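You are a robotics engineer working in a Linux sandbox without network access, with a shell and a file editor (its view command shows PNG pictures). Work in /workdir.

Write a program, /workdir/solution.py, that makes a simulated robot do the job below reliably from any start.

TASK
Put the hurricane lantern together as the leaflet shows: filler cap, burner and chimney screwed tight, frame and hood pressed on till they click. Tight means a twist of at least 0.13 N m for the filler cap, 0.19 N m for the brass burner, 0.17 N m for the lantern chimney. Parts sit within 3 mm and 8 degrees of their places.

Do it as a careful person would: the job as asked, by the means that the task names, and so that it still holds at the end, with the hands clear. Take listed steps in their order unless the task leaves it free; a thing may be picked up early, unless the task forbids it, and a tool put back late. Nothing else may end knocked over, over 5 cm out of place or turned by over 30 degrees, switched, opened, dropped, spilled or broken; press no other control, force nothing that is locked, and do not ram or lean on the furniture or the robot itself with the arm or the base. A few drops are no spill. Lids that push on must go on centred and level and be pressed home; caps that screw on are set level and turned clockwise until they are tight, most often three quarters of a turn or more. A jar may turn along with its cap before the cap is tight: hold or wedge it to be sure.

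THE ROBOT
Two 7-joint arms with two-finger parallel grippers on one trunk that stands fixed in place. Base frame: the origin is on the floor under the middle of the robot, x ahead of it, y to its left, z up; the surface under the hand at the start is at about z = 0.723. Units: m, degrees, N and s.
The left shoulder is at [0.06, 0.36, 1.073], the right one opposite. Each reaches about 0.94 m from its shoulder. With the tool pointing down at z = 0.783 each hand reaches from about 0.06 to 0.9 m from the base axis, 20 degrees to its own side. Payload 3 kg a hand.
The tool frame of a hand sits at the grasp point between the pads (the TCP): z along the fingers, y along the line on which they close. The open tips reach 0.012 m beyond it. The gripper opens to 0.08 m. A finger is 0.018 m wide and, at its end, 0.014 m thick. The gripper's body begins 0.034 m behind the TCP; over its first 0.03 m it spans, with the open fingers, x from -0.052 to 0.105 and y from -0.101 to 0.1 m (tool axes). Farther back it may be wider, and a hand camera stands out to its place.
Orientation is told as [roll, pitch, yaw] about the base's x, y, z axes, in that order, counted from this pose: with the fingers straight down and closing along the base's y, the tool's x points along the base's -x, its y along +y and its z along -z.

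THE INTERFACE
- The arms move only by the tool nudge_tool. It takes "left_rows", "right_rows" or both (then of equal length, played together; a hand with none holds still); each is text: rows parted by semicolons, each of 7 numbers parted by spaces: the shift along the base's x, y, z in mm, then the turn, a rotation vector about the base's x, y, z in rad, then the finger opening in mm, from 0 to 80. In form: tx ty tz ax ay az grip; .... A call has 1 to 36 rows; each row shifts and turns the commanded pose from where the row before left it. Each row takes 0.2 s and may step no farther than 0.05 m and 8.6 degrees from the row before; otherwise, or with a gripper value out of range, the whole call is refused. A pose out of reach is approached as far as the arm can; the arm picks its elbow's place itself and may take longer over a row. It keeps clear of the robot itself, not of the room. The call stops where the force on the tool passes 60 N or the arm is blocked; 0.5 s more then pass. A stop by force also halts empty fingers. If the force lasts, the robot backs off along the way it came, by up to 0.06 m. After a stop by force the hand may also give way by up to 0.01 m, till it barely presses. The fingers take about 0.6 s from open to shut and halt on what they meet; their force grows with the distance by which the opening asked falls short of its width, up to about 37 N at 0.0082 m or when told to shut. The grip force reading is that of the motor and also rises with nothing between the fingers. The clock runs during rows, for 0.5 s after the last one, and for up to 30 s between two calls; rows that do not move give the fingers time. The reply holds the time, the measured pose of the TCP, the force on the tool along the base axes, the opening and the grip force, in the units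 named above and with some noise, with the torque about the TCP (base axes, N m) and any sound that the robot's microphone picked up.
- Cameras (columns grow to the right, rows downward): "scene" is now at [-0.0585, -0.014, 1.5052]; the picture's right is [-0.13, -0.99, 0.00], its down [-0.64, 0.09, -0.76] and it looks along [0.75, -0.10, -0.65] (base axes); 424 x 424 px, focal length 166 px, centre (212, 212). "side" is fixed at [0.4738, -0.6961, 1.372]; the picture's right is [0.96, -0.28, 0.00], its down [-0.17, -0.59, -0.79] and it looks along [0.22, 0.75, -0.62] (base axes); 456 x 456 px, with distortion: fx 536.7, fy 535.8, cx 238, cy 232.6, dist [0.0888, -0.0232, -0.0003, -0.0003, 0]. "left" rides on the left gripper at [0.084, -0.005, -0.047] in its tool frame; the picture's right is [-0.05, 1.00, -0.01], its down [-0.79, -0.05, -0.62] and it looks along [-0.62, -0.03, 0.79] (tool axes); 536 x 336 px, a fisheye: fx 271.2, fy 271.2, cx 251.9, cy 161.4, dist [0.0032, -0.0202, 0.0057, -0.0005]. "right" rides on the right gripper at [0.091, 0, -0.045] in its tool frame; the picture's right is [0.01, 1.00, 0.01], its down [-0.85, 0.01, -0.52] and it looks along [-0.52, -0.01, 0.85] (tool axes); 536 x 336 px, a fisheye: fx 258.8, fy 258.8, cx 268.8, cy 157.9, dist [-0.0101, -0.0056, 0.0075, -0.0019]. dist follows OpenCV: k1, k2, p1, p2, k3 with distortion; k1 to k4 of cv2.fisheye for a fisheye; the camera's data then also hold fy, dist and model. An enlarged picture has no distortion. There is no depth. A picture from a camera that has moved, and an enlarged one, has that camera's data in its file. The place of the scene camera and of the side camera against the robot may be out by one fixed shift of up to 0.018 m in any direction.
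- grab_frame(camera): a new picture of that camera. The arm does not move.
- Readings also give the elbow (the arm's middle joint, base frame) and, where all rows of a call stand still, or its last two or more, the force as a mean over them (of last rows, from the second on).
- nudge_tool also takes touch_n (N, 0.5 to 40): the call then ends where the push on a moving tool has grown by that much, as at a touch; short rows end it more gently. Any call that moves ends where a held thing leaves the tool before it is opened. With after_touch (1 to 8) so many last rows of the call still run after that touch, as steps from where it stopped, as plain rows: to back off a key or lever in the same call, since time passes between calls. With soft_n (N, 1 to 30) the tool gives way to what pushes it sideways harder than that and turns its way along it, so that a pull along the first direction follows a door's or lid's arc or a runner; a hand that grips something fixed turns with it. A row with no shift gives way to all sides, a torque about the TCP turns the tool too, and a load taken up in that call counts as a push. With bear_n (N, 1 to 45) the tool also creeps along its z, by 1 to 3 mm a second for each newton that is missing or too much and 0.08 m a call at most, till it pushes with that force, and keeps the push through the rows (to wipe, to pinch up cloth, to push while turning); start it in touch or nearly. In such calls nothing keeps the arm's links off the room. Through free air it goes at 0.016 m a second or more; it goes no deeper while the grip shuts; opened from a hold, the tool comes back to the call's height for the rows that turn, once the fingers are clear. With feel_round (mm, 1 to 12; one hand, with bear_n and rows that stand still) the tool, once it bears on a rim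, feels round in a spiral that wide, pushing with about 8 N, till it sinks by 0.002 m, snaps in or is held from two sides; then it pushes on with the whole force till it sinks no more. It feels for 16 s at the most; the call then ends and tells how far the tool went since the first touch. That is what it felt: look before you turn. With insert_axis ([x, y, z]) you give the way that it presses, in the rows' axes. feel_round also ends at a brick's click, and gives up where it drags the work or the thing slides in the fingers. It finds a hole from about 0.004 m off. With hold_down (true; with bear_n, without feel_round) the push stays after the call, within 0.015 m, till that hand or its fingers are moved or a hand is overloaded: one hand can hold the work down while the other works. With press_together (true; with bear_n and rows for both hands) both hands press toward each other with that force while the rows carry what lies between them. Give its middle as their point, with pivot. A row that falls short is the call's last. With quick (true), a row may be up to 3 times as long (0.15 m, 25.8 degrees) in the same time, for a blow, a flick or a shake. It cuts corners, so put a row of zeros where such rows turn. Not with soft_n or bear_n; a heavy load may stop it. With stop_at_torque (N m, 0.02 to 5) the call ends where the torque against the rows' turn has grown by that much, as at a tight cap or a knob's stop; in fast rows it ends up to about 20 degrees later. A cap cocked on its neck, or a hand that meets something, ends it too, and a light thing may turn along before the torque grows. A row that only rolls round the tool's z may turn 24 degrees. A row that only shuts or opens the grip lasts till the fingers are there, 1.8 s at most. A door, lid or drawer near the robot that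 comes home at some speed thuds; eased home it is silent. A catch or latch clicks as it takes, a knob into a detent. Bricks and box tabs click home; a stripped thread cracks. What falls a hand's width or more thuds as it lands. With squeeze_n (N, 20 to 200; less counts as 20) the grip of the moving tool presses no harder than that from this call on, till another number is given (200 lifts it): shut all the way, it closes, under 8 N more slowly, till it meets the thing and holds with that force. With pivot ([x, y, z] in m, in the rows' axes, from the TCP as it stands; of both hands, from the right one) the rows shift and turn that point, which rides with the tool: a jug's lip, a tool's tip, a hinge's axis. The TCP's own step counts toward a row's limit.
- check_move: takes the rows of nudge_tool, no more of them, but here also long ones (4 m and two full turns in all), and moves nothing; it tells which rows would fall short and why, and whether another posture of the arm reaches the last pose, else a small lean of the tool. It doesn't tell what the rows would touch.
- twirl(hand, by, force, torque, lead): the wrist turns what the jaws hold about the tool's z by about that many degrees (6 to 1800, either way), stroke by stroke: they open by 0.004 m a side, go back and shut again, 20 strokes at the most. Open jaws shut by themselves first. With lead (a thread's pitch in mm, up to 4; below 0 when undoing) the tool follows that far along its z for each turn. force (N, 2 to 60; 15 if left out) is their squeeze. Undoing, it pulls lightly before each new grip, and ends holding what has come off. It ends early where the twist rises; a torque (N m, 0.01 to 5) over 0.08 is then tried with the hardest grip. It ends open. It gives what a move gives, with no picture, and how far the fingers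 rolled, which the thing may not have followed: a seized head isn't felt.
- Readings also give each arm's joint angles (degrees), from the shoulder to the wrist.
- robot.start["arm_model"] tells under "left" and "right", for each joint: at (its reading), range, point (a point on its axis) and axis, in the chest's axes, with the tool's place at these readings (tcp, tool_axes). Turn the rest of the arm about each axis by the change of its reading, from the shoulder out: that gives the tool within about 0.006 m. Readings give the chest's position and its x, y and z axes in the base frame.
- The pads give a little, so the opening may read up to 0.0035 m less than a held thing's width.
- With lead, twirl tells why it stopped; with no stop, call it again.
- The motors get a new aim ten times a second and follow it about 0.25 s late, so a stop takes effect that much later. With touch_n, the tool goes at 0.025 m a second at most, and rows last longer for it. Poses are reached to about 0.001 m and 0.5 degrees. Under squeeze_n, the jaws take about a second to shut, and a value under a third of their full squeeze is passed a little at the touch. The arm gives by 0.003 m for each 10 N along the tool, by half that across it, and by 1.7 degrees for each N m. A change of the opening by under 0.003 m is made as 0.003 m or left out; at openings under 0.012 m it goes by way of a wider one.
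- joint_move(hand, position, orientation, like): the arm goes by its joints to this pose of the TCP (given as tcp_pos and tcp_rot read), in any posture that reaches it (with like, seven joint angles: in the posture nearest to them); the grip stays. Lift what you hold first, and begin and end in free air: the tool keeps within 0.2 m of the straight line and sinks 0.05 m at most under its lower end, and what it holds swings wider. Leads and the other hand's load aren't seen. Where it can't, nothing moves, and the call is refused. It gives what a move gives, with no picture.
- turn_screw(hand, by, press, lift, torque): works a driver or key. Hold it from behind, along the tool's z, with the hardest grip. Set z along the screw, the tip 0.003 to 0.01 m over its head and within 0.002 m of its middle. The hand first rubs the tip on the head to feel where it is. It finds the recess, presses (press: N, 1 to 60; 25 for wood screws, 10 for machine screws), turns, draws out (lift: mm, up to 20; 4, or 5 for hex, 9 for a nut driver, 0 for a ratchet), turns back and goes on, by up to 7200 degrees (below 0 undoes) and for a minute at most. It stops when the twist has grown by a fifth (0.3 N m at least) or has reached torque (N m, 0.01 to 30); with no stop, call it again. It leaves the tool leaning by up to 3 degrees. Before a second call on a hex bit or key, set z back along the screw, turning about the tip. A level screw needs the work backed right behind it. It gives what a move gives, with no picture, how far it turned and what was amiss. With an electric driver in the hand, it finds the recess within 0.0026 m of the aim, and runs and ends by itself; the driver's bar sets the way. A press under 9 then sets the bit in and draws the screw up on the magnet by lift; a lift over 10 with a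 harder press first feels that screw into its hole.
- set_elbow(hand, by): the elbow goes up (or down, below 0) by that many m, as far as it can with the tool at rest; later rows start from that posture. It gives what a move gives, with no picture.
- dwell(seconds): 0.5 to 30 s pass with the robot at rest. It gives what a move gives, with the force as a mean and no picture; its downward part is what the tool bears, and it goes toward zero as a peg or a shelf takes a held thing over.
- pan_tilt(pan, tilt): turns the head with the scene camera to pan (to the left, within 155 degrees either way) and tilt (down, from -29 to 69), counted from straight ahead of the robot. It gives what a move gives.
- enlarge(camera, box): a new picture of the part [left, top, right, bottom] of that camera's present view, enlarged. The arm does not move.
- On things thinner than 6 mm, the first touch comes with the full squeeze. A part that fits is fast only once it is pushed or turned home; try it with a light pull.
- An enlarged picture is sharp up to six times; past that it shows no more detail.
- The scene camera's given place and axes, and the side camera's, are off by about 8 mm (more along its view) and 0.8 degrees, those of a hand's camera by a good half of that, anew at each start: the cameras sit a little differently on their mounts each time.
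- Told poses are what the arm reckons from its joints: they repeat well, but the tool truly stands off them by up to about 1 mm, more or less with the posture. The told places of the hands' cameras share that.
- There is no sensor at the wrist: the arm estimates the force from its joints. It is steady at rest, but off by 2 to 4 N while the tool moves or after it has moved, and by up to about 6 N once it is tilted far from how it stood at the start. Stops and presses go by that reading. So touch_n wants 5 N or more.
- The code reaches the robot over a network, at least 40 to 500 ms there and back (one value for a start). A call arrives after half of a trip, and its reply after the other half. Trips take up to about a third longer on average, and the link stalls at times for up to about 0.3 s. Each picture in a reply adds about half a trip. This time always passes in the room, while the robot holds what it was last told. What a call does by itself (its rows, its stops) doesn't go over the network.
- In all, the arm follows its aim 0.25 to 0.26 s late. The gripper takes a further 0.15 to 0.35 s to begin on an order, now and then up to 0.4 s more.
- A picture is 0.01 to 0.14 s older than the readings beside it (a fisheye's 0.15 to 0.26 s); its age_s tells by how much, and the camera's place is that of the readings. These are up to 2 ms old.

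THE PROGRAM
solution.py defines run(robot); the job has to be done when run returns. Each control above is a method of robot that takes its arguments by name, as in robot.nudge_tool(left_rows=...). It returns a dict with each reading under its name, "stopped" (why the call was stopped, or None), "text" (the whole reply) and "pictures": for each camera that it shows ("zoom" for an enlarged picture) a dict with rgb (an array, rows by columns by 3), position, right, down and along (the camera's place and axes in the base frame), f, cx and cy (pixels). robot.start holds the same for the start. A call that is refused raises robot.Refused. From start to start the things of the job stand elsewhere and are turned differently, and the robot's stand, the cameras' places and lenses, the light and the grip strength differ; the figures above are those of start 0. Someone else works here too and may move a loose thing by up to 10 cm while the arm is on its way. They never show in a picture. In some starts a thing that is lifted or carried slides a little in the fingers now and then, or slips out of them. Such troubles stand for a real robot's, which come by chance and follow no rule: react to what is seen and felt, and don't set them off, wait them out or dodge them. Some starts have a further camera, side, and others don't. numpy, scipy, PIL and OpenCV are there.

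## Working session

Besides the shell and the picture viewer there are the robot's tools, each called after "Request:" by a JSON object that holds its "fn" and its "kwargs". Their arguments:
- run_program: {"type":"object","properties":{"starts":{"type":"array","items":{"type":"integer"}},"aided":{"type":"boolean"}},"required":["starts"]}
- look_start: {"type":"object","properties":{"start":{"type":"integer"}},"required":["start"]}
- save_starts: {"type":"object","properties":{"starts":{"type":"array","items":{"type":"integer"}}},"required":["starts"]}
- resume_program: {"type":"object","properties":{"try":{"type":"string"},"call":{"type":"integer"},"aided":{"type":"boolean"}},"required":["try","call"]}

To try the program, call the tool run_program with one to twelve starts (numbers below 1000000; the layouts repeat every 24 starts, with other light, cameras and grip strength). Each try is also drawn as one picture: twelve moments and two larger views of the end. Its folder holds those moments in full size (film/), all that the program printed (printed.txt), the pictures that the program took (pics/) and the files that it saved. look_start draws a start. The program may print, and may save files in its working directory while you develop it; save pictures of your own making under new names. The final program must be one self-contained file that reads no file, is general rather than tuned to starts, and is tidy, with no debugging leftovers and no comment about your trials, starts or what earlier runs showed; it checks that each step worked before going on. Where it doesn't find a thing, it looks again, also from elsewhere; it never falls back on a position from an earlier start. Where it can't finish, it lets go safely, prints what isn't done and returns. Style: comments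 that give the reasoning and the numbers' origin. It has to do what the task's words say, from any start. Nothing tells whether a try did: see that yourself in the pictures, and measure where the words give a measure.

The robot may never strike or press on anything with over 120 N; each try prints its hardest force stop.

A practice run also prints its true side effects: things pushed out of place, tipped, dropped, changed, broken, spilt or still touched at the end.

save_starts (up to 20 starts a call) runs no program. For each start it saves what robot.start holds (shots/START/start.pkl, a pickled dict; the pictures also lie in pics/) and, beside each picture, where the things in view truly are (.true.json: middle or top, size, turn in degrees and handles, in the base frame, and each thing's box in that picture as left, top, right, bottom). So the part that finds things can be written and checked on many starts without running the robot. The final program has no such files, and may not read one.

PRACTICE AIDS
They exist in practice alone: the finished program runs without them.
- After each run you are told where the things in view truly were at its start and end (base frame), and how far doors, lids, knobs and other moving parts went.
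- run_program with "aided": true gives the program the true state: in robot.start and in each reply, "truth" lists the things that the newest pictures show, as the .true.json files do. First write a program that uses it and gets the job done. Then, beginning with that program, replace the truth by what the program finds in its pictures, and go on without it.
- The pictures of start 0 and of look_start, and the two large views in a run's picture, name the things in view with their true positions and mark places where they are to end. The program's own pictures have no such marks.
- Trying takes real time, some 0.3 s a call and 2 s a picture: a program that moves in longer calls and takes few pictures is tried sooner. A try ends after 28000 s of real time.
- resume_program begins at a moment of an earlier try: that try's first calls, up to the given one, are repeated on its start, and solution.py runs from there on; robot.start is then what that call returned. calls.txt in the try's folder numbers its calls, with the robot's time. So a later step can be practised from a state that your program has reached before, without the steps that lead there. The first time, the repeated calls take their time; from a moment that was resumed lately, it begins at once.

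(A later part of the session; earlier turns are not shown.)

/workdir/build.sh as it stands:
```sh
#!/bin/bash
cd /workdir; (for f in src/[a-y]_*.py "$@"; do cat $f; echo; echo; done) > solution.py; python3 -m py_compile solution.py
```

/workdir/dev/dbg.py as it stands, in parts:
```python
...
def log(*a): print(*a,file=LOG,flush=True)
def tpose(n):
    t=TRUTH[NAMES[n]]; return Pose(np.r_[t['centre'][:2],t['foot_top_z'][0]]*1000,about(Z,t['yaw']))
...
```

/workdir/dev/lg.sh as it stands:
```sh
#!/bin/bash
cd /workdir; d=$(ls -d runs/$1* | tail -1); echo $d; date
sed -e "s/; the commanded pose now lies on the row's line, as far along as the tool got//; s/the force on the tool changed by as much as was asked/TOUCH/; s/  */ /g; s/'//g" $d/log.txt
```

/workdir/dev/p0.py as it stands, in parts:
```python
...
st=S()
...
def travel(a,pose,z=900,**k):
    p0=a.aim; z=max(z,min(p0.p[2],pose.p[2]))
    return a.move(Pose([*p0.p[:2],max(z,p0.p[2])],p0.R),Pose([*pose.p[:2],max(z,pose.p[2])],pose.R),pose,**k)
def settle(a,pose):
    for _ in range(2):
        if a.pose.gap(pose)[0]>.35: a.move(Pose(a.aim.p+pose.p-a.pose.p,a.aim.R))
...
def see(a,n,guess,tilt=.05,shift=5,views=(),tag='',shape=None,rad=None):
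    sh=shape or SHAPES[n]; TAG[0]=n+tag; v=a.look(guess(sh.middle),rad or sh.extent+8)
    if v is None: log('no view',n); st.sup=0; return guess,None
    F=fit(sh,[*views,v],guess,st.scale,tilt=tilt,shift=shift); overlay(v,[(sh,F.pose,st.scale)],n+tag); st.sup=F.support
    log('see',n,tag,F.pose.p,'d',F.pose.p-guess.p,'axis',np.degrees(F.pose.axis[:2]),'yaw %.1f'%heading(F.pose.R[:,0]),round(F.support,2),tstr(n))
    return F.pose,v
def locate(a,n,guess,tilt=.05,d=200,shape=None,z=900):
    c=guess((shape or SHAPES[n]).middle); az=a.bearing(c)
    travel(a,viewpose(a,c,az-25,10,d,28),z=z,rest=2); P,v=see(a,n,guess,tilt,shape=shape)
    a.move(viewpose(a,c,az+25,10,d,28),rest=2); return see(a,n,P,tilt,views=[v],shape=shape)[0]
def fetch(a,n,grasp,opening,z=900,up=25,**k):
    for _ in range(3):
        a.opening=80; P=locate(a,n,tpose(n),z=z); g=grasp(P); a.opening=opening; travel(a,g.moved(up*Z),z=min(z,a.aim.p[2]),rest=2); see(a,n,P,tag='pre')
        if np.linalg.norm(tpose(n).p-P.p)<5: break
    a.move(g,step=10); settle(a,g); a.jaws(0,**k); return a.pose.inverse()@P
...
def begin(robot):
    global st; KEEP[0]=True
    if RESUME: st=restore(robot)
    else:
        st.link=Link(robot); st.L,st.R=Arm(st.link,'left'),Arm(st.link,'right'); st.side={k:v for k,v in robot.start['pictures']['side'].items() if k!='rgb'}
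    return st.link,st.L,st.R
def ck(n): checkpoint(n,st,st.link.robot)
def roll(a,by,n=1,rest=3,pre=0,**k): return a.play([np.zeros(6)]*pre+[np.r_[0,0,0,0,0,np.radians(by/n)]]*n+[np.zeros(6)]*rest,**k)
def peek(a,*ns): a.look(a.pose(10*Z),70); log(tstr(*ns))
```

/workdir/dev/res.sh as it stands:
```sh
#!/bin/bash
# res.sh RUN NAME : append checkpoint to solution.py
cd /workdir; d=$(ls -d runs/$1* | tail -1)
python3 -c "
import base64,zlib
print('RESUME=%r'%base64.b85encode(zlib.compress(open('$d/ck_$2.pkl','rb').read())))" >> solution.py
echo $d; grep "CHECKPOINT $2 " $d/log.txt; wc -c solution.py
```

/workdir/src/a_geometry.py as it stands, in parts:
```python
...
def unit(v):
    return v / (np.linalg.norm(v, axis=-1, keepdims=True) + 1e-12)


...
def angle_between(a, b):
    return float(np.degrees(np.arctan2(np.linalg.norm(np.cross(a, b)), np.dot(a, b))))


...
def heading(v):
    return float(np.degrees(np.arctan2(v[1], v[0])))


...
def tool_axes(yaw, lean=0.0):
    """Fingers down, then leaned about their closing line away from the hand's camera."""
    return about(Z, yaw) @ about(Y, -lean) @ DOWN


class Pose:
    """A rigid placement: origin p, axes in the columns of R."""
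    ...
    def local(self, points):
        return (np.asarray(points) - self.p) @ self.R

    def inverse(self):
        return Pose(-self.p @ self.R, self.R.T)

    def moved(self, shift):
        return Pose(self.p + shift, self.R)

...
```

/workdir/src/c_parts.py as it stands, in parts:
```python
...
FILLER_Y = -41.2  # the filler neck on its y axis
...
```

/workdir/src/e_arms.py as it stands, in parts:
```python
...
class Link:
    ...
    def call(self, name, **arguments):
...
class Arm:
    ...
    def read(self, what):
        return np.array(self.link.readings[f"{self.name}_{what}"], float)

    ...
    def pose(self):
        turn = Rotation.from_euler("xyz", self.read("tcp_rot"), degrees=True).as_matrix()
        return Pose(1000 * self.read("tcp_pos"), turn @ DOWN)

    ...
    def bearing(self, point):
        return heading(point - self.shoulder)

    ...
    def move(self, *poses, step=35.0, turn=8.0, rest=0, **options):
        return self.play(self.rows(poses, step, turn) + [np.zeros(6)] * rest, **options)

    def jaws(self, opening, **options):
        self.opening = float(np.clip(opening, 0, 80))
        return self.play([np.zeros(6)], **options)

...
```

Request:
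{"fn": "resume_program", "kwargs": {"try": "009_start20", "call": 45, "aided": true}}

```text
start 20: the program ran to its end; ended at 109 s after 33 calls; force stops 0; side effects: the hand isn't clear of hl filler; picture: runs/012_start20/film.png
truly, at the start (base frame, m): lantern tank middle [0.784, 0.091, 0.75], turned -172.0 degrees; wick holder middle [0.843, 0.235, 0.753], turned -144.0 degrees; burner cone middle [0.7, 0.179, 0.751], turned -173.0 degrees; globe plate middle [0.766, 0.33, 0.743], turned 48.0 degrees; glass globe middle [0.73, -0.104, 0.763], turned -10.0 degrees; wire guard middle [0.861, -0.177, 0.751], turned 148.0 degrees; filler cap middle [0.682, 0.287, 0.734], turned -130.0 degrees; brass burner middle [0.592, 0.222, 0.742], turned 95.0 degrees; lantern frame middle [0.672, -0.208, 0.745], turned -180.0 degrees; lantern chimney middle [0.648, 0.0, 0.743], turned -35.0 degrees; lantern hood middle [0.55, 0.032, 0.735], turned 105.0 degrees
truly, at the end (base frame, m): lantern tank middle [0.721, 0.061, 0.75], turned -173.0 degrees; wick holder middle [0.843, 0.235, 0.753], turned -144.0 degrees; burner cone middle [0.7, 0.179, 0.751], turned -173.0 degrees; globe plate middle [0.766, 0.33, 0.743], turned 48.0 degrees; glass globe middle [0.731, -0.104, 0.763], turned -10.0 degrees; wire guard middle [0.861, -0.177, 0.751], turned 148.0 degrees; filler cap middle [0.715, 0.101, 0.77], turned 125.0 degrees; brass burner middle [0.592, 0.221, 0.742], turned 95.0 degrees; lantern frame middle [0.672, -0.208, 0.745], turned -180.0 degrees; lantern chimney middle [0.648, 0.0, 0.743], turned -35.0 degrees; lantern hood middle [0.55, 0.032, 0.735], turned 105.0 degrees; grey felt board middle [0.745, 0.06, 0.743], turned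 -84.0 degrees; lantern leaflet middle [1.011, 0.106, 0.853], turned -82.0 degrees; teal pile middle [0.721, 0.528, 0.77], turned -84.0 degrees; folded baby t-shirt middle [0.728, 0.527, 0.75], turned -84.0 degrees; folded baby t-shirt middle [0.723, 0.528, 0.73], turned -85.0 degrees
t: 71.7
left_tcp_pos: [0.7156, 0.1021, 0.7757]
left_tcp_rot: [0.1, 0.0, -83.0]
left_wrist_force: [-2.3, -0.5, 8.9]
left_mean force: [-1.98, -0.39, 7.43]
left_wrist_torque: [0.09, 0.09, 0.07]
left_gripper_width: 0.0211
left_gripper_force: 62.2
left_joint angles: [11.1, 51.5, 12.4, 86.8, -14.2, 43.2, -53.7]
left_elbow: [0.348, 0.285, 1.2069]
right_tcp_pos: [0.4492, -0.3983, 1.0005]
right_tcp_rot: [0.2, -0.1, -0.2]
right_wrist_force: [-0.9, 0.2, 1.1]
right_mean force: [-0.9, 0.14, 1.13]
right_wrist_torque: [-0.16, 0.01, 0.03]
right_gripper_width: 0.0795
right_gripper_force: 0.0
right_joint angles: [-3.2, -21.8, -2.6, 152.8, -1.1, 49.0, -4.7]
right_elbow: [0.019, -0.3609, 1.3971]
left joints allow a turn about the tool's z of: [170.0, -200.0]
chest position: [-0.0003, -0.0, 1.073]
chest axes: [[1.0, 0.0, 0.0003], [0.0, 1.0, 0.0], [-0.0003, 0.0, 1.0]]
head pan, tilt: [2.8, 35.5]
['stopped', 'text', 't', 'left_tcp_pos', 'left_tcp_rot', 'left_wrist_force', 'left_mean force', 'left_wrist_torque', 'left_gripper_width', 'left_gripper_force', 'left_joint angles', 'left_elbow', 'right_tcp_pos', 'right_tcp_rot', 'right_wrist_force', 'right_mean force', 'right_wrist_torque', 'right_gripper_width', 'right_gripper_force', 'right_joint angles', 'right_elbow', "left joints allow a turn about the tool's z of", 'chest position', 'chest axes', 'head pan, tilt', 'truth', 'pictures']
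```

```bash
cd /workdir; dev/lg.sh | sed 's/, hold_down: True//; s/^see.* cap \[/cap [/; s/M\[.*g6[0-9.]*//' | cut -c1-260
```

```text
runs/012_start20
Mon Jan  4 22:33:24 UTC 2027
 #46 nudge t63.8 {touch_n: 6} l [714.7 102.7 775.8] [ -0.1 0.1 -83. ] F[-0.1 -0.2 -0.7]  ["stopped in row 10 (left hand): TOUCH"]
up 0.2
 #47 nudge t64.9 l [714.7 102.7 775.8] [ -0.1 0.1 -83. ] F[-0.2 -0.3 -0.6]  
up 2
 #48 nudge t66.1 l [714.9 102.4 778.2] [ -0.1 0. -83. ] F[-0.3 -0.3 -0.3]  
up 2
 #49 nudge t67.3 l [714.8 102.4 779.8] [ -0.1 0.1 -83. ] F[-0.2 0.1 -0.9]  
 #50 nudge t69.7 {touch_n: 6} l [715.2 102. 775.7] [ -0.1 0.1 -83. ] F[-0.5 -0.3 -0.9]  ["stopped in row 9 (left hand): TOUCH"]
 #51 nudge t71.7 {bear_n: 8} l [715.6 102.1 775.7] [ 0.1 0. -83. ] F[-2.3 -0.5 8.9]  
 #52 dwell t72.8 {seconds: 0.5} 
up 0.2
 #53 nudge t73.9 l [715.9 102.2 775.8] [ 0.1 0. -83. ] F[-2. 0.6 7.8]  
up 2
 #54 nudge t75.1 l [715.9 102.1 775.8] [ 0.1 0. -83. ] F[-1.7 0.5 6.2]  
up 2
 #55 nudge t76.3 l [715.4 102.5 775.8] [ 0. 0. -83.] F[-0.4 -0.4 2.6]  
up 2
 #56 nudge t77.4 l [714.8 102.7 775.9] [ -0.1 0.1 -83. ] F[-1.3 -0.5 -0.5]  
 #57 nudge t79.2 {touch_n: 6} l [715.1 102.4 775.9] [ -0.1 0.1 -83. ] F[-1.3 -0.4 -0.8]  ["stopped in row 6 (left hand): TOUCH"]
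 #58 nudge t81.1 {bear_n: 25} l [715.7 102. 775.8] [ 0.2 -0.1 -83.1] F[-11.4 3.5 26.5]  
 #59 dwell t82.2 {seconds: 0.5} 
 #60 nudge t83.6 l [716. 102. 775.7] [ 0.2 -0.1 -83.1] F[-10.5 3.3 26.2]  
up 0.2
 #61 nudge t84.7 l [716.8 101.8 775.7] [ 0.2 -0.1 -83. ] F[-6.8 2.4 24.5]  
up 2
 #62 nudge t85.9 l [716.8 101.8 775.7] [ 0.2 -0.1 -83. ] F[-6.3 2.2 22.5]  
up 4
 #63 nudge t87.1 l [716.8 101.8 775.8] [ 0.2 -0.1 -83. ] F[-2.6 0.6 15. ]  
up 4
 #64 nudge t88.2 l [716.5 101.8 775.8] [ 0.1 -0.1 -83. ] F[ 0. -0.6 6.1]  
 #65 nudge t89.7 {touch_n: 6} l [715.3 102. 775.8] [ -0.1 0.1 -83. ] F[-0.4 0.3 -0.5]  ["stopped in row 5 (left hand): TOUCH"]
 #66 nudge t92.3 {bear_n: 8} l [715.1 102.1 775.7] [ 0. 0. -23.2] F[-1.4 0.2 8.8]  
 #67 dwell t93.4 {seconds: 0.5} 
up 0.2
 #68 nudge t94.5 l [715.1 102.1 775.7] [ 0. -0.2 -23.2] F[-0.3 -0.3 8.9]  
up 2
 #69 nudge t95.7 l [714.8 102.2 775.6] [ 0. -0.1 -23.2] F[ 0.5 -0.6 5.6]  
up 2
 #70 nudge t96.9 l [714.9 102.1 775.6] [ 0. -0.1 -23.2] F[-0.5 0.4 2.8]  
up 2
 #71 nudge t98.0 l [714.9 102.4 776.9] [ 0. 0. -23.2] F[-0.6 0.3 -0.3]  
 #72 nudge t99.9 {touch_n: 6} l [714.7 102.4 775.8] [ 0. 0. -23.2] F[-0.4 0.2 -0.2]  ["stopped in row 6 (left hand): TOUCH"]
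 #73 nudge t102.7 {bear_n: 8} l [715.6 102.2 775.3] [ 0.1 -0.1 -112.8] F[-1.6 1. 9. ]  
 #74 dwell t103.8 {seconds: 0.5} 
 #75 nudge t105.2 l [715.5 102.4 775.2] [ 0. -0.1 -112.8] F[ 0.4 -0.1 -1.9] M[0.12 0.13 0.11] w32.0 g0.2 
 #76 dwell t106.2 {seconds: 0.5} 
up 4
 #77 nudge t107.4 l [714.6 102.4 774.5] [ 0. -0.1 -112.8] F[ 0.3 0.2 -1.6] M[0.12 0.14 0.15] w32.0 g0.1 
up 2
 #78 nudge t108.5 l [714.6 102.3 775.7] [ 0. -0.1 -112.8] F[-0.1 0.2 -1.5] M[0.1 0.08 0.14] w32.0 g0.1 
```

```bash
cd /workdir && cat >> dev/p0.py <<'E'
def shift(a,d,step=4,rest=2,**k): return a.move(a.aim.moved(d),step=step,rest=rest,**k)
def press(a,force,base,n=4):
    out=unit((a.pose.p-a.shoulder)*[1,1,0])
    for _ in range(n):
        F=a.read('wrist_force')-base; e=force-F[2]
        if abs(e)<2.5 and np.hypot(*F[:2])<2.5: break
        shift(a,-.55*e*(Z+.3*out)+.15*F*[1,1,0])
E
cat > dev/p3.py <<'E'
def run(robot):
    link,L,R=begin(robot); T=st.T; KEEP[0]=False
    L.move(L.aim.moved(3*Z)); roll(L,180,9)
    L.move(L.aim.moved(-20*Z),step=1,touch_n=6); base=np.array([0,.5,-1.3])
    for k,f in enumerate((6,6)):
        press(L,f,base); roll(L,-280,13); peek(L,'tank','cap'); press(L,0,base,1)
        L.jaws(32); shift(L,(0 if k else 4)*Z); roll(L,280,13); L.jaws(0)
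    ck('s3'); y0=tpose('tank').R[:,0]
    press(L,30,base)
    for k in range(12):
        r=roll(L,-20,4); peek(L,'tank','cap')
        if angle_between(y0,tpose('tank').R[:,0])>10: break
    link.call('dwell',seconds=1); link.call('dwell',seconds=2)
    for b in (30,30,45,45,45): press(L,b,base); roll(L,-4,2); peek(L,'tank','cap')
    press(L,0,base); L.jaws(32); link.call('dwell',seconds=1); peek(L,'tank','cap')
E
./build.sh dev/dbg.py dev/p0.py dev/p3.py; dev/res.sh 009 cap_over
```

```text
runs/009_start20
CHECKPOINT cap_over call 45
43140 solution.py
```

Request:
{"fn": "resume_program", "kwargs": {"try": "009_start20", "call": 45, "aided": true}}

```text
start 20: the program ran to its end; ended at 136 s after 55 calls; force stops 0; side effects: the hand isn't clear of hl filler; picture: runs/013_start20/film.png
truly, at the start (base frame, m): lantern tank middle [0.784, 0.091, 0.75], turned -172.0 degrees; wick holder middle [0.843, 0.235, 0.753], turned -144.0 degrees; burner cone middle [0.7, 0.179, 0.751], turned -173.0 degrees; globe plate middle [0.766, 0.33, 0.743], turned 48.0 degrees; glass globe middle [0.73, -0.104, 0.763], turned -10.0 degrees; wire guard middle [0.861, -0.177, 0.751], turned 148.0 degrees; filler cap middle [0.682, 0.287, 0.734], turned -130.0 degrees; brass burner middle [0.592, 0.222, 0.742], turned 95.0 degrees; lantern frame middle [0.672, -0.208, 0.745], turned -180.0 degrees; lantern chimney middle [0.648, 0.0, 0.743], turned -35.0 degrees; lantern hood middle [0.55, 0.032, 0.735], turned 105.0 degrees
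truly, at the end (base frame, m): lantern tank middle [0.699, 0.064, 0.75], turned 160.0 degrees; wick holder middle [0.843, 0.235, 0.753], turned -144.0 degrees; burner cone middle [0.7, 0.179, 0.751], turned -173.0 degrees; globe plate middle [0.766, 0.33, 0.743], turned 48.0 degrees; glass globe middle [0.73, -0.104, 0.763], turned -10.0 degrees; wire guard middle [0.86, -0.177, 0.751], turned 148.0 degrees; filler cap middle [0.713, 0.103, 0.767], turned -14.0 degrees; brass burner middle [0.592, 0.222, 0.742], turned 95.0 degrees; lantern frame middle [0.672, -0.208, 0.745], turned -180.0 degrees; lantern chimney middle [0.648, 0.0, 0.743], turned -34.0 degrees; lantern hood middle [0.55, 0.032, 0.735], turned 105.0 degrees; grey felt board middle [0.744, 0.06, 0.743], turned -84.0 degrees; lantern leaflet middle [1.011, 0.106, 0.853], turned -82.0 degrees; teal pile middle [0.721, 0.528, 0.77], turned -84.0 degrees; folded baby t-shirt middle [0.728, 0.527, 0.75], turned -84.0 degrees; folded baby t-shirt middle [0.723, 0.528, 0.73], turned -85.0 degrees
```

```bash
cd /workdir; dev/lg.sh | sed 's/, hold_down: True//; s/^see.* cap \[/cap [/; s/ g6[0-9.]*//; s/tilt 0 z .727, 77..//' | cut -c1-260
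```

```text
runs/013_start20
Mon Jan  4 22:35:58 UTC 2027
 #46 nudge t61.9 l [714.1 102.9 784.6] [ -0.1 0.1 -83. ] F[-0.9 0.8 -1. ] M[ 0.05 -0.03 0.1 ] w21.1 
 #47 nudge t64.9 l [714.5 102.4 784.6] [-0.2 0.3 96.9] F[-0.2 -0.1 0.3] M[0. 0.11 0.09] w21.1 
 #48 nudge t68.2 {touch_n: 6} l [714.3 102.5 775.8] [-0.1 0.2 96.9] F[-0.3 0. 0.5] M[0.03 0.09 0.11] w21.1 ["stopped in row 13 (left hand): TOUCH"]
 #49 nudge t69.3 l [714.3 102.5 775.8] [-0.1 0.2 96.9] F[-2. 0.5 4.4] M[0.04 0.11 0.1 ] w21.1 
 #50 nudge t73.1 l [713.6 102.6 774.5] [ 0. 0.2 176.8] F[ 0. -1.9 1.3] M[0.04 0.07 0.06] w21.1 
tank [719, 62, 750] yaw -172.0  | cap [713, 102, 769] yaw 54.0 tilt 0 z [761, 776]
 #52 nudge t74.4 l [714.2 102.8 774.7] [ 0. 0.1 177. ] F[-1.4 0.3 -1. ] M[0. 0.09 0.04] w21.1 
 #53 nudge t75.4 l [714.3 102.9 774.6] [ 0. 0.1 177. ] F[-0.3 0.3 -1.3] M[0. 0.06 0.06] w32.0 g0.0 
 #54 nudge t76.5 l [714.4 102.8 778.7] [ 0. 0.1 177. ] F[-0.9 0. -1.7] M[-0.06 -0.02 0.01] w32.0 g0.1 
 #55 nudge t80.3 l [714.1 102.5 778.9] [-0.3 0.3 97.1] F[-0.8 0.7 -1.9] M[-0.07 -0.04 0.09] w32.0 g0.1 
 #56 nudge t81.3 l [714. 102.5 779. ] [-0.3 0.3 97.1] F[-1.2 0.7 -1.8] M[-0.07 -0.05 0.09] w21.5 
 #57 nudge t82.4 l [714. 102.5 778.9] [-0.3 0.3 97.1] F[-1.3 1.6 4.8] M[-0.06 0.02 0.08] w21.5 
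 #58 nudge t86.2 l [713.2 102.2 777.6] [ -0.3 0.1 176.8] F[0.5 0.5 5.7] M[-0.02 0.3 -0.03] w21.5 
tank [720, 61, 750] yaw -172.0  | cap [714, 102, 767] yaw 134.0 tilt 0 z [760, 774]
 #60 nudge t87.7 l [714.4 102.4 777.8] [ -0.4 0.1 176.9] F[ 0.5 0.9 -0.5] M[-0.02 0.23 -0.01] w21.5 
 #61 nudge t88.9 l [714.2 102.5 779.1] [ 0.1 0.1 176.9] F[ 0.3 1. -0.9] M[-0.11 0.16 -0.03] w32.3 g0.0 
 #62 nudge t90.0 l [714.2 102.6 778.9] [ 0.1 0.1 176.9] F[ 0.3 1.1 -0.9] M[-0.11 0.15 -0.03] w32.3 g0.0 
 #63 nudge t93.8 l [714.3 102.6 779.4] [-0.2 0.3 97. ] F[ 0.4 0.9 -1.6] M[-0.14 0.11 0.05] w32.3 g0.1 
 #64 nudge t95.0 l [714.2 102.7 779.4] [-0.2 0.3 97. ] F[ 0.2 1. -1.4] M[-0.11 0.11 0.06] w21.1 
CHECKPOINT s3 call 64
 #65 nudge t97.1 l [714.2 102.8 779.2] [-0.5 0.8 97. ] F[-1.4 1. 26.3] M[-0.12 0.44 0.06] w21.1 
 #66 nudge t99.1 l [714.7 102.7 779.1] [-0.6 0.5 77.2] F[ 1.4 -0.1 25.8] M[-0.02 0.37 0.14] w21.1 
tank [721, 60, 750] yaw -171.0  | cap [714, 100, 767] yaw 115.0 tilt 0 z [760, 774]
 #68 nudge t101.2 l [715.1 102.3 779.1] [-0.8 0. 57. ] F[ 1.8 -0.7 25.4] M[0.17 0.3 0.04] w21.1 
tank [721, 60, 750] yaw -171.0  | cap [714, 100, 767] yaw 94.0 tilt 0 z [760, 774]
 #70 nudge t103.2 l [715.2 102. 779. ] [-0.9 -0.6 37.2] F[ 2.7 -0.6 23.6] M[ 0.01 -0.01 0.06] w21.1 
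tank [721, 60, 750] yaw -171.0  | cap [714, 100, 767] yaw 74.0 tilt 0 z [760, 774]
 #72 nudge t105.3 l [715.2 101.7 778.7] [-0.9 -0.7 16.9] F[ 4.2 -1.8 23.5] M[0.03 0.18 0. ] w21.1 
tank [720, 60, 750] yaw -171.0  | cap [714, 100, 767] yaw 54.0 tilt 0 z [759, 774]
 #74 nudge t107.4 l [715.1 101.3 778.6] [-0.7 -1. -2.9] F[ 2.2 -2.3 22.6] M[-0.12 0.09 0.06] w21.1 
tank [720, 60, 750] yaw -171.0  | cap [714, 101, 767] yaw 34.0 tilt 0 z [759, 774]
 #76 nudge t109.5 l [714.8 101.2 778.4] [ -0.3 -0.9 -22.7] F[ 1.7 -3.4 24.3] M[0.08 0.2 0.12] w21.1 
tank [719, 60, 750] yaw -172.0  | cap [714, 101, 766] yaw 14.0 tilt 0 z [759, 774]
 #78 nudge t111.6 l [714.3 103.3 778.6] [ 0. -0.8 -42.2] F[-2.5 -0.2 24.3] M[0.17 0.09 0.45] w21.1 
tank [705, 64, 750] yaw 169.0  | cap [713, 104, 766] yaw -5.0 tilt 0 z [759, 774]
 #80 dwell t113.3 {seconds: 1} 
 #81 dwell t115.8 {seconds: 2} 
 #82 nudge t117.0 l [714.6 103.2 778.5] [ 0.1 -1. -42.6] F[-0.2 -0.1 28.3] M[0.17 0.13 0.24] w21.1 
 #83 nudge t118.6 l [714.3 103. 778.5] [ 0. -0.9 -46.2] F[-0.4 -0.9 29.1] M[ 0.25 -0.01 0.41] w21.1 
tank [703, 64, 750] yaw 165.0  | cap [713, 103, 766] yaw -9.0 tilt 0 z [759, 774]
 #85 nudge t120.3 l [714.5 102.8 778.5] [ 0.2 -0.9 -50.2] F[ 0.9 -0.2 29.9] M[0.3 0.08 0.4 ] w21.1 
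tank [700, 65, 750] yaw 161.0  | cap [714, 103, 766] yaw -13.0 tilt 0 z [759, 774]
 #87 nudge t121.8 l [714.7 102.9 778.4] [ 0.2 -1.1 -50.5] F[-1.8 0.3 41.9] M[0.31 0.23 0.28] w21.1 
 #88 nudge t123.3 l [714.5 102.6 777.7] [ 0.5 -1.1 -54.2] F[ 0.6 -0.1 40.7] M[0.12 0.14 0.43] w21.1 
tank [700, 64, 750] yaw 160.0  | cap [714, 103, 766] yaw -13.0 tilt 0 z [759, 774]
 #90 nudge t124.6 l [714.5 102.5 777.6] [ 0.5 -1.1 -54.4] F[-0.2 0.3 43.1] M[0.16 0.18 0.31] w21.1 
 #91 nudge t126.2 l [714.2 102.5 776.5] [ 0.8 -1.2 -58.6] F[ 1.3 -1.7 40.4] M[0.19 0.1 0.39] w21.5 
tank [700, 64, 750] yaw 160.0  | cap [714, 103, 766] yaw -14.0 tilt 0 z [759, 774]
 #93 nudge t127.5 l [714.3 102.5 776.5] [ 0.8 -1.2 -58.7] F[-0.6 -0.8 44.6] M[0.2 0.14 0.33] w21.5 
 #94 nudge t129.1 l [714.3 102.3 775.6] [ 0.8 -0.8 -62.6] F[ 0.6 0.2 42.1] M[0.1 0.09 0.31] w21.5 
tank [700, 64, 750] yaw 160.0  | cap [714, 103, 766] yaw -14.0 tilt 0 z [759, 774]
 #96 nudge t131.5 l [714.4 102.2 775.7] [ 0.4 0. -62.9] F[-1. 1.4 4.3] M[ 0.17 -0.21 0.11] w21.5 
 #97 nudge t132.7 l [713.9 102.1 775.8] [ 0.3 0. -62.9] F[ 1.4 0.1 -0.4] M[ 0.18 -0.19 0.09] w21.5 
 #98 nudge t133.9 l [713.9 102.1 775.8] [ -0.2 0.3 -62.9] F[ 0.4 0.3 -1.2] M[0.11 0.06 0.03] w32.3 g0.1 
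 #99 dwell t135.4 {seconds: 1} 
tank [699, 64, 750] yaw 160.0  | cap [713, 103, 767] yaw -14.0 tilt 0 z [759, 774]
```

```bash
cd /workdir && tail -2 runs/013_start20/calls.txt
cat >> dev/p0.py <<'E'
BASE=np.array([0,.5,-1.3])
def seat(z,off=np.zeros(3)): return st.T(st.scale*(off+z*Z))
def hover(a,n,foot,R,z=880,up=8):
    g=Pose(foot+up*Z-R@st.held.p,R); travel(a,g,z=z,rest=2)
    P,_=see(a,n,a.pose@st.held,tilt=3,shift=1.,tag='held'); log('held',st.held.p,(a.pose.inverse()@P).p)
    g=g.moved((1-up)*Z); a.move(g,step=6); settle(a,g)
def lower(a,n,by):
    a.move(a.aim.moved(-by*Z),step=1.5,touch_n=6,rest=1)
    log('foot z over tank',st.T.local((a.pose@st.held).p)/st.scale); see(a,n,a.pose@st.held,tilt=3,shift=1.,tag='on')
E
cat > dev/p4.py <<'E'
def run(robot):
    link,L,R=begin(robot); s=st.scale
    press(L,22,BASE); roll(L,-130,12,stop_at_torque=.22); peek(L,'tank','cap'); press(L,0,BASE,2); L.jaws(36)
    st.T=T=locate(L,'tank',tpose('tank')); see(L,'cap',Pose(seat(32.4,FILLER_Y*Y)))
    st.held=fetch(L,'burner',lambda P:Pose(P(31.5*Z),tool_axes(L.bearing(P.p))),30)
    hover(L,'burner',seat(43.9),tool_axes(95)); lower(L,'burner',14); ck('b_on'); y0=T.R[:,0]
    for k in range(5):
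        press(L,6,BASE)
        for j in range(4):
            roll(L,-70,4); peek(L,'tank','burner')
            if angle_between(y0,tpose('tank').R[:,0])>6: break
        press(L,0,BASE,1); L.jaws(26)
        if angle_between(y0,tpose('tank').R[:,0])>6: break
        roll(L,280,13); L.jaws(0)
    L.jaws(44); st.T=T=locate(L,'tank',tpose('tank')); B,_=see(L,'burner',tpose('burner'))
    yaw=(heading(T.R[:,1])+90+25+90)%180-90-25
    L.opening=44; g=Pose(B(18*Z),tool_axes(yaw)); travel(L,g.moved(25*Z),z=850); L.move(g,step=10); settle(L,g); L.jaws(0)
    for f in (6,12,20,30): press(L,f,BASE); roll(L,-5,3); peek(L,'tank','burner')
    press(L,0,BASE,2); L.jaws(44); st.T=T=locate(L,'tank',tpose('tank')); B,_=see(L,'burner',tpose('burner')); ck('burner')
    st.held=fetch(L,'wick',lambda P:Pose(P(42*Z),tool_axes(L.bearing(P.p),10)),30)
    hover(L,'wick',B(30*s*Z),tool_axes(-25,10)); lower(L,'wick',42); L.jaws(30); see(L,'wick',L.pose@st.held,tilt=3,tag='free'); ck('wick')
    st.held=fetch(L,'cone',lambda P:Pose(P(22*Z),tool_axes(L.bearing(P.p))),62)
    hover(L,'cone',seat(82),tool_axes(yaw),z=900); lower(L,'cone',52); L.jaws(62); see(L,'cone',L.pose@st.held,tilt=3,tag='free')
    st.T=T=locate(L,'tank',tpose('tank')); see(L,'cone',tpose('cone')); ck('cone')
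E
./build.sh dev/dbg.py dev/p0.py dev/p4.py; dev/res.sh 013 s3
```

```text
99 135.4 s dwell
100 135.5 s enlarge
runs/013_start20
CHECKPOINT s3 call 64
44745 solution.py
```

Request:
{"fn": "resume_program", "kwargs": {"try": "013_start20", "call": 64, "aided": true}}

```text
start 20: the program ran to its end; ended at 296 s after 153 calls; force stops 1, the hardest at 60 N; side effects: none; picture: runs/014_start20/film.png
truly, at the start (base frame, m): lantern tank middle [0.784, 0.091, 0.75], turned -172.0 degrees; wick holder middle [0.843, 0.235, 0.753], turned -144.0 degrees; burner cone middle [0.7, 0.179, 0.751], turned -173.0 degrees; globe plate middle [0.766, 0.33, 0.743], turned 48.0 degrees; glass globe middle [0.73, -0.104, 0.763], turned -10.0 degrees; wire guard middle [0.861, -0.177, 0.751], turned 148.0 degrees; filler cap middle [0.682, 0.287, 0.734], turned -130.0 degrees; brass burner middle [0.592, 0.222, 0.742], turned 95.0 degrees; lantern frame middle [0.672, -0.208, 0.745], turned -180.0 degrees; lantern chimney middle [0.648, 0.0, 0.743], turned -35.0 degrees; lantern hood middle [0.55, 0.032, 0.735], turned 105.0 degrees
truly, at the end (base frame, m): lantern tank middle [0.721, 0.06, 0.75], turned 128.0 degrees; wick holder middle [0.721, 0.059, 0.78], turned -156.0 degrees; burner cone middle [0.722, 0.06, 0.784], turned 142.0 degrees; globe plate middle [0.766, 0.33, 0.743], turned 48.0 degrees; glass globe middle [0.731, -0.104, 0.763], turned -10.0 degrees; wire guard middle [0.861, -0.177, 0.751], turned 148.0 degrees; filler cap middle [0.753, 0.085, 0.767], turned -44.0 degrees; brass burner middle [0.721, 0.06, 0.775], turned 146.0 degrees; lantern frame middle [0.672, -0.208, 0.745], turned -180.0 degrees; lantern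 chimney middle [0.648, 0.0, 0.743], turned -35.0 degrees; lantern hood middle [0.55, 0.032, 0.735], turned 105.0 degrees; grey felt board middle [0.745, 0.06, 0.743], turned -84.0 degrees; lantern leaflet middle [1.011, 0.106, 0.853], turned -82.0 degrees; yellow baby t-shirt middle [0.821, -0.41, 0.756], its own corners (two of the hem, then the upper outer ends) [[0.789, -0.433, 0.731], [0.768, -0.371, 0.726], [0.774, -0.355, 0.725], [0.891, -0.453, 0.725]], the middle of its top edge [0.806, -0.376, 0.758], 21% lying open
```

```bash
cd /workdir; dev/lg.sh | grep -v 'w79\|w80\|g0\.[0-9]' | sed 's/ g6[0-9.]*//; s/tilt 0 z .727, 77..//; s/axis.*yaw [-0-9.]* 0\./ 0./; s/nudge t[0-9.]*//' | cut -c1-200
```

```text
runs/014_start20
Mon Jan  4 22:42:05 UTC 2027
 #65  l [714.1 102.5 779.3] [-0.3 0.5 97. ] F[-0.3 1.6 18.1] M[-0.08 0.41 0.04] w21.1 
 #66  l [714.1 102.5 779.3] [-0.3 0.6 97. ] F[-1.4 0.5 21.4] M[-0.12 0.45 0.05] w21.1 
 #67  {stop_at_torque: 0.22} l [714.2 102. 778.9] [ -0.3 -0.8 -27.2] F[-1.4 -0.5 0.3] M[ 0.09 -0.04 0.02] w21.1 [stopped in row 12 (left hand): the torque grew by the amount asked; the commanded pose 
tank [716, 61, 750] yaw -176.0  | cap [713, 102, 767] yaw 10.0 tilt 0 z [759, 774]
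see tank [715.59 61.89 726.2 ] d [-0.41 0.89 -0.8 ]  0.67 tank [716, 61, 750] yaw -176.0 
see tank [715.45 61.94 726.22] d [-0.13 0.05 0.02]  0.68 tank [716, 61, 750] yaw -176.0 
see cap [713.12 102.93 758.12] d [-0.03 0.01 -0.42]  0.83 cap [713, 102, 767] yaw 10.0 tilt 0 z [759, 774]
see burner [592.11 221.74 725.56] d [ 0.11 -0.26 -1.44]  0.77 burner [592, 222, 742] yaw 95.0 tilt 0 z [727, 757]
see burner [591.96 221.93 726. ] d [-0.15 0.19 0.45]  0.76 burner [592, 222, 742] yaw 95.0 tilt 0 z [727, 757]
see burner pre [591.82 222.15 726.1 ] d [-0.14 0.22 0.1 ]  0.69 burner [592, 222, 742] yaw 95.0 tilt 0 z [727, 757]
 #84  l [591.3 221.4 757.6] [ -0.1 0.1 -14.9] F[-1.3 0.4 -0.5] M[-0.14 -0.08 0.18] w13.5 
 #85  l [716. 60.6 808.7] [-0.1 0.1 94.3] F[-0.2 -0.5 -2. ] M[0.21 0. 0.13] w13.5 
see burner held [715.27 60.89 777.47] d [-0.01 -0.16 0.37]  0.69 burner [716, 60, 794] yaw -156.0 tilt 0 z [778, 809]
held [-0.56 0.73 31.59] [-0.4 0.76 31.23]
 #87  l [716.6 60.5 802.4] [-0.1 0.1 94.8] F[-0.1 -0.1 -1.9] M[0.09 0.06 0.14] w13.5 
 #88  l [715.7 61.4 802.2] [-0.1 0.1 94.8] F[ 0.3 0. -2.3] M[0.12 0.09 0.17] w13.5 
 #89  l [716.7 61.7 803. ] [-0.1 0.1 94.8] F[ 0. 0.5 -2.9] M[0.03 0.04 0.15] w13.5 
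 #90  {touch_n: 6} l [716.5 61.7 801.7] [ 0. 0.1 94.8] F[-0.6 0.4 -2.2] M[0.07 0.05 0.15] w13.5 ["stopped in row 4 (left hand): TOUCH"]
foot z over tank [-0.24 -0.21 44.03]
see burner on [715.73 62.02 770.3 ] d [ 0. -0.12 0.2 ]  0.71 burner [716, 61, 786] yaw -155.0 tilt 0 z [771, 802]
CHECKPOINT b_on call 91
 #92  l [715.5 62.6 797.4] [-0.1 0.1 94.8] F[-0.3 -0.5 -2.3] M[0.18 0.02 0.09] w13.5 
 #93  l [715.1 62.6 795.5] [-0.4 0.2 94.8] F[0.4 0. 0.9] M[ 0.12 -0.14 0.09] w13.5 
 #94  l [715.1 62.6 795.5] [-0.4 0.2 94.8] F[0.1 0.5 3.6] M[ 0.13 -0.1 0.08] w13.5 
 #95  l [714. 62.4 795.1] [-0.2 0. 24.8] F[-1.3 1.2 6.2] M[-0.08 0.05 0.21] w13.5 
tank [714, 62, 750] yaw -177.0  | burner [714, 62, 780] yaw 135.0 tilt 0 z [765, 795]
 #97  l [714.1 62.4 794.8] [ -0.2 0. -45.3] F[-0.5 -0.8 4.2] M[0.11 0.09 0.12] w13.5 
tank [714, 61, 750] yaw -177.0  | burner [714, 61, 780] yaw 65.0 tilt 0 z [764, 795]
 #99  l [714.2 62.2 794.4] [ -0.2 0.1 -115.5] F[-0.1 -0.4 3.4] M[ 0. -0.02 0.09] w13.5 
tank [714, 62, 750] yaw -177.0  | burner [714, 62, 779] yaw -5.0 tilt 0 z [764, 794]
 #101  l [714.2 62.3 794.1] [ -0.1 0.1 174.9] F[-0.2 -1. 3.5] M[ 0.32 -0.02 0.08] w13.5 
tank [714, 62, 750] yaw -177.0  | burner [714, 62, 779] yaw -75.0 tilt 0 z [764, 794]
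 #103  l [714.1 62.2 794.1] [ -0.2 0.1 174.9] F[ 0. -0.8 -0.1] M[ 0.3 -0.07 0.09] w13.5 
 #106  l [714.6 62. 794.4] [ 0. -0.1 94.5] F[ 1.2 0.9 -1. ] M[-0.14 0.21 0.08] w14.2 
 #107  l [714.4 62.1 794.4] [-0.1 0. 94.4] F[1.8 0.2 3.2] M[-0.12 0.26 0.07] w14.2 
 #108  l [714.5 62.2 794. ] [ 0. 0. 24.7] F[-3.6 2.2 3.5] M[-0.09 0. 0.09] w14.2 
tank [715, 62, 750] yaw -177.0  | burner [715, 62, 779] yaw -144.0 tilt 0 z [763, 794]
 #110  l [714.6 62.6 793.8] [ 0. 0. -45.4] F[ 1.8 -1. 2.5] M[0.26 0.14 0.1 ] w14.2 
tank [715, 61, 750] yaw -178.0  | burner [715, 61, 778] yaw 146.0 tilt 0 z [763, 793]
 #112  l [714.2 62.2 793.5] [ 0. 0. -115.4] F[-0.7 -1.7 2.9] M[0.06 0.01 0.03] w14.2 
tank [714, 61, 750] yaw -178.0  | burner [714, 61, 778] yaw 76.0 tilt 0 z [763, 793]
 #114  l [713.7 61.9 793.1] [ 0. 0. 174.6] F[-1.2 0.1 3. ] M[0.06 0.03 0.21] w14.2 
tank [713, 61, 750] yaw -179.0  | burner [713, 61, 777] yaw 6.0 tilt 0 z [762, 793]
 #116  l [714.2 62.2 793.2] [ 0. 0. 174.7] F[-0.1 0.3 -1.4] M[0.03 0.01 0.24] w14.2 
 #119  l [714.4 61.9 794. ] [-0.1 0. 94.8] F[-0.2 0. -0.7] M[0.07 0. 0.07] w14.2 
 #120  l [714.3 61.9 794. ] [-0.1 0. 94.8] F[ 0.6 -1. 3.4] M[0.09 0.07 0.07] w14.2 
 #121  l [713.9 62.1 793.3] [ 0. 0. 24.6] F[-2. 1.8 4.6] M[-0.05 0.04 0.08] w14.2 
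tank [715, 62, 750] yaw -179.0  | burner [715, 62, 777] yaw -64.0 tilt 0 z [762, 792]
 #123  l [714.1 62.4 793. ] [ 0. 0. -45.4] F[ 0.8 -0.4 1.4] M[-0.04 0.16 0.19] w14.2 
tank [715, 61, 750] yaw -179.0  | burner [715, 61, 777] yaw -134.0 tilt 0 z [761, 792]
 #125  l [713.8 61.9 793. ] [ -0.1 0. -115.3] F[-1.3 0.5 3.7] M[-0.02 -0.03 0.1 ] w14.2 
tank [714, 61, 750] yaw -180.0  | burner [714, 61, 776] yaw 156.0 tilt 0 z [761, 792]
 #127  l [713.6 62. 792.8] [ -0.1 0. 174.7] F[-2.4 -0.4 3.9] M[ 0.06 -0.03 -0.02] w14.2 
tank [713, 62, 750] yaw -180.0  | burner [713, 62, 776] yaw 86.0 tilt 0 z [761, 791]
 #129  l [713.5 62.3 793.5] [ -0.1 0. 174.8] F[-1. -0.4 -0.2] M[ 0.07 -0.03 -0.03] w14.2 
 #132  l [714.4 61.4 793.6] [ 0. 0. 94.8] F[ 0.1 -1.6 -0.9] M[ 0.13 -0.02 0.16] w14.2 
 #133  l [714. 61.5 793.6] [ 0. 0.1 94.8] F[ 1. -2.6 3.5] M[0.16 0.04 0.16] w14.2 
 #134  l [714. 61.5 793.6] [ 0. 0.1 94.8] F[-0.2 -0.6 5.8] M[0.17 0.07 0.15] w14.2 
 #135  l [713.8 61.4 793.3] [ 0.1 0.1 24.6] F[-2.5 2. 2.8] M[0.01 0.07 0.09] w14.2 
tank [714, 61, 750] yaw 180.0  | burner [714, 61, 776] yaw 16.0 tilt 0 z [760, 791]
 #137  l [713.7 61.4 792.8] [ 0.1 0. -45.3] F[-0.4 0.2 5. ] M[ 0.06 -0.12 0.07] w14.2 
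tank [714, 61, 750] yaw 180.0  | burner [714, 61, 775] yaw -54.0 tilt 0 z [760, 790]
 #139  l [713.7 61. 792.5] [ 0. 0.2 -115.2] F[-0.9 1. 4.6] M[-0.01 0.09 0.09] w14.2 
tank [714, 60, 750] yaw 179.0  | burner [714, 60, 775] yaw -124.0 tilt 0 z [760, 790]
 #141  l [713.7 61.4 792.4] [ 0. 0.3 174.8] F[ 0.3 -1.6 2.8] M[0.2 0.07 0.18] w14.2 
tank [713, 61, 750] yaw 134.0  | burner [713, 61, 775] yaw 166.0 tilt 0 z [759, 790]
 #143  l [713.7 61.4 792.4] [ 0. 0.2 174.8] F[-0.3 -0.7 0.8] M[0.17 0.01 0.15] w14.2 
see tank [713.23 61.63 726.08] d [ 0.23 0.63 -0.92]  0.56 tank [713, 61, 750] yaw 134.0 
see tank [713.3 61.69 726.34] d [0.07 0.06 0.25]  0.55 tank [713, 61, 750] yaw 134.0 
see burner [712.63 61.61 759.36] d [-0.37 0.61 0.36]  0.76 burner [713, 61, 775] yaw 166.0 tilt 0 z [759, 790]
 #155  l [716.2 60.9 783.9] [ 2.5 -0.9 -45.8] F[2.5 0.3 1.5] M[0.18 0.08 0.09] w32.7 [stops so far: 1, the hardest at 60 N, stopped in row 1 (left hand): the force on the tool passed its limit at 60 N
 #156  l [715.7 60.3 784. ] [ 2.5 -0.9 -45.8] F[0.9 0.1 5.8] M[0.15 0.17 0.08] w32.7 [stops so far: 1, the hardest at 60 N]
 #157  l [715.1 59.1 784.1] [ 2.5 -1. -50.4] F[1.2 0.1 6. ] M[0.18 0.19 0.24] w32.7 [stops so far: 1, the hardest at 60 N]
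tank [716, 59, 750] yaw 133.0  | burner [716, 59, 775] yaw 161.0 tilt 0 z [759, 790]
 #159  l [715.1 59.1 784.1] [ 2.5 -1.1 -50.4] F[0.7 0.1 9.2] M[0.18 0.22 0.21] w32.7 [stops so far: 1, the hardest at 60 N]
 #160  l [715.5 59.6 784.1] [ 2.5 -1.2 -55.3] F[-1.1 0.2 9.5] M[0.16 0.01 0.39] w32.7 [stops so far: 1, the hardest at 60 N]
tank [716, 59, 750] yaw 131.0  | burner [716, 59, 775] yaw 157.0 tilt 0 z [759, 790]
 #162  l [715.6 59.8 783.9] [ 2.5 -1.3 -55.4] F[ 0.9 0.8 17. ] M[0.17 0.12 0.33] w32.7 [stops so far: 1, the hardest at 60 N]
 #163  l [715.6 59.4 783.9] [ 2.6 -1.5 -60.3] F[ 2.4 -0.1 16.3] M[0.14 0.15 0.45] w32.7 [stops so far: 1, the hardest at 60 N]
tank [716, 59, 750] yaw 130.0  | burner [716, 59, 775] yaw 152.0 tilt 0 z [759, 790]
 #165  l [715.5 59.4 783.9] [ 2.6 -1.7 -60.4] F[ 0.3 0.2 27.8] M[0.12 0.24 0.39] w32.7 [stops so far: 1, the hardest at 60 N]
 #166  l [715.6 59.5 783.9] [ 2.7 -1.7 -65. ] F[-0.1 -1.6 27.5] M[0.23 0.26 0.52] w32.7 [stops so far: 1, the hardest at 60 N]
tank [716, 59, 750] yaw 128.0  | burner [716, 59, 775] yaw 147.0 tilt 0 z [759, 790]
 #168  l [716.1 59.6 783.9] [ 2.6 -1.2 -65.6] F[-1.4 -0.3 3.3] M[ 0.26 -0.07 0.21] w32.7 [stops so far: 1, the hardest at 60 N]
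 #169  l [716.4 58.8 784.1] [ 2.5 -1.1 -65.7] F[ 0.3 -1.2 -2.4] M[0.26 0.01 0.13] w32.7 [stops so far: 1, the hardest at 60 N]
see tank [719.43 59.46 726.05] d [-0.57 0.46 -0.95]  0.54 tank [720, 59, 750] yaw 128.0 
see tank [719.33 59.68 726.39] d [-0.1 0.22 0.33]  0.56 tank [720, 59, 750] yaw 128.0 
see burner [718.9 59.64 759.02] d [-1.1 0.64 0.02]  0.77 burner [720, 59, 775] yaw 146.0 tilt 0 z [759, 790]
CHECKPOINT burner call 175
see wick [842.15 235.71 727.4 ] d [-0.85 0.71 0.4 ]  0.8 wick [843, 235, 753] yaw -144.0 
see wick [842.24 235.64 727.26] d [ 0.09 -0.06 -0.13]  0.79 wick [843, 235, 753] yaw -144.0 
see wick pre [841.74 235.9 727.19] d [-0.5 0.26 -0.07]  0.76 wick [843, 235, 753] yaw -144.0 
 #185  l [842.2 235.8 768.8] [-0.2 -9.9 -9.2] F[-0.5 -1.1 -0.8] M[ 0.16 -0.08 0.04] w11.6 [stops so far: 1, the hardest at 60 N]
 #186  l [717.2 59.2 838. ] [ -0.3 -9.8 -24.9] F[ 0.8 -0.2 -0.8] M[0.03 0.05 0.13] w11.6 [stops so far: 1, the hardest at 60 N]
see wick held [716.91 59.68 796.02] d [-0.19 0.67 -0.45]  0.83 wick [718, 59, 822] yaw -159.0 tilt 0 z [796, 848]
held [ 7.08 -0.01 40.93] [ 7.6 0.53 41.29]
 #188  l [717.4 59.3 830.9] [ -0.3 -9.8 -24.9] F[ 0.9 -0.2 -1. ] M[-0.08 0.1 0.17] w11.6 [stops so far: 1, the hardest at 60 N]
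 #189  l [718.6 59.4 831.9] [ -0.3 -9.9 -24.9] F[ 0.8 0.1 -1. ] M[-0.09 0.07 0.15] w11.6 [stops so far: 1, the hardest at 60 N]
 #190  l [718.5 59.4 831.7] [ -0.3 -9.8 -24.9] F[ 0.7 0.1 -1. ] M[-0.1 0.06 0.15] w11.6 [stops so far: 1, the hardest at 60 N]
 #191  {touch_n: 6} l [718.6 59.7 802.3] [ -0.3 -9.8 -24.9] F[ 0.6 0.1 -0.4] M[0.06 0.06 0.05] w11.6 [stops so far: 1, the hardest at 60 N, "stopped in row 21 (left hand): TOUCH"]
foot z over tank [ 0.42 0.79 34.49]
see wick on [717.96 59.31 760.55] d [-0.54 -0.19 -0.21]  0.44 wick [719, 59, 787] yaw -159.0 tilt 0 z [760, 813]
see wick free [716.63 56.57 762.31] d [-1.77 -2.93 1.55]  0.2 wick [720, 59, 780] yaw -156.0 tilt 0 z [754, 806]
CHECKPOINT wick call 194
see cone [699.6 179.4 725.82] d [-0.4 0.4 -1.18]  0.8 cone [700, 179, 751] yaw -173.0 
see cone [699.6 179.51 726.24] d [0. 0.11 0.43]  0.73 cone [700, 179, 751] yaw -173.0 
see cone pre [699.83 179.72 726.51] d [0.23 0.21 0.27]  0.69 cone [700, 179, 751] yaw -173.0 
 #204  l [699.6 179.2 748.5] [ 0.2 -0.2 -16.1] F[-0.8 0.1 -0.8] M[-0.07 0. 0.12] w47.2 [stops so far: 1, the hardest at 60 N]
 #205  l [719.5 59.4 838.2] [ -0.1 -0.1 -45.9] F[-0.8 -0.2 -1.5] M[0.06 0.02 0.09] w47.2 [stops so far: 1, the hardest at 60 N]
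see cone held [719.4 59.62 815.82] d [-0.15 0. -0.12]  0.76 cone [720, 59, 841] yaw 157.0 tilt 0 z [816, 865]
held [ 0.16 0.22 22.26] [ 0.27 0.11 22.38]
 #207  l [719.7 59.2 831.5] [ 0. -0.1 -45.9] F[-0.8 0. -1.9] M[ 0.03 -0.01 0.06] w47.2 [stops so far: 1, the hardest at 60 N]
 #208  l [719.7 59.2 831.4] [ -0.1 -0.1 -45.9] F[-0.7 0.1 -2. ] M[0.03 0. 0.06] w47.2 [stops so far: 1, the hardest at 60 N]
 #209  {touch_n: 6} l [719.5 59.3 785.5] [ 0. -0.1 -45.8] F[-1.2 -0.1 0.2] M[ 0.07 -0.09 0.18] w47.2 [stops so far: 1, the hardest at 60 N, "stopped in row 34 (left hand): TOUCH"]
foot z over tank [-0.2 -0.09 36.98]
see cone on [719.35 59.59 762.94] d [-0.22 0.05 -0.31]  0.74 cone [719, 59, 788] yaw 157.0 tilt 0 z [764, 812]
see cone free [721.89 60.92 758.54] d [ 2.32 1.38 -4.7 ]  0.74 cone [722, 60, 784] yaw 142.0 tilt 0 z [759, 808]
see tank [720.74 60.6 726.41] d [-0.26 0.6 -0.59]  0.44 tank [721, 60, 750] yaw 128.0 
see tank [720.77 60.65 726.51] d [0.03 0.05 0.1 ]  0.49 tank [721, 60, 750] yaw 128.0 
see cone [721.76 60.63 758.53] d [-0.24 0.63 -0.47]  0.77 cone [722, 60, 784] yaw 142.0 tilt 0 z [759, 808]
CHECKPOINT cone call 217
```

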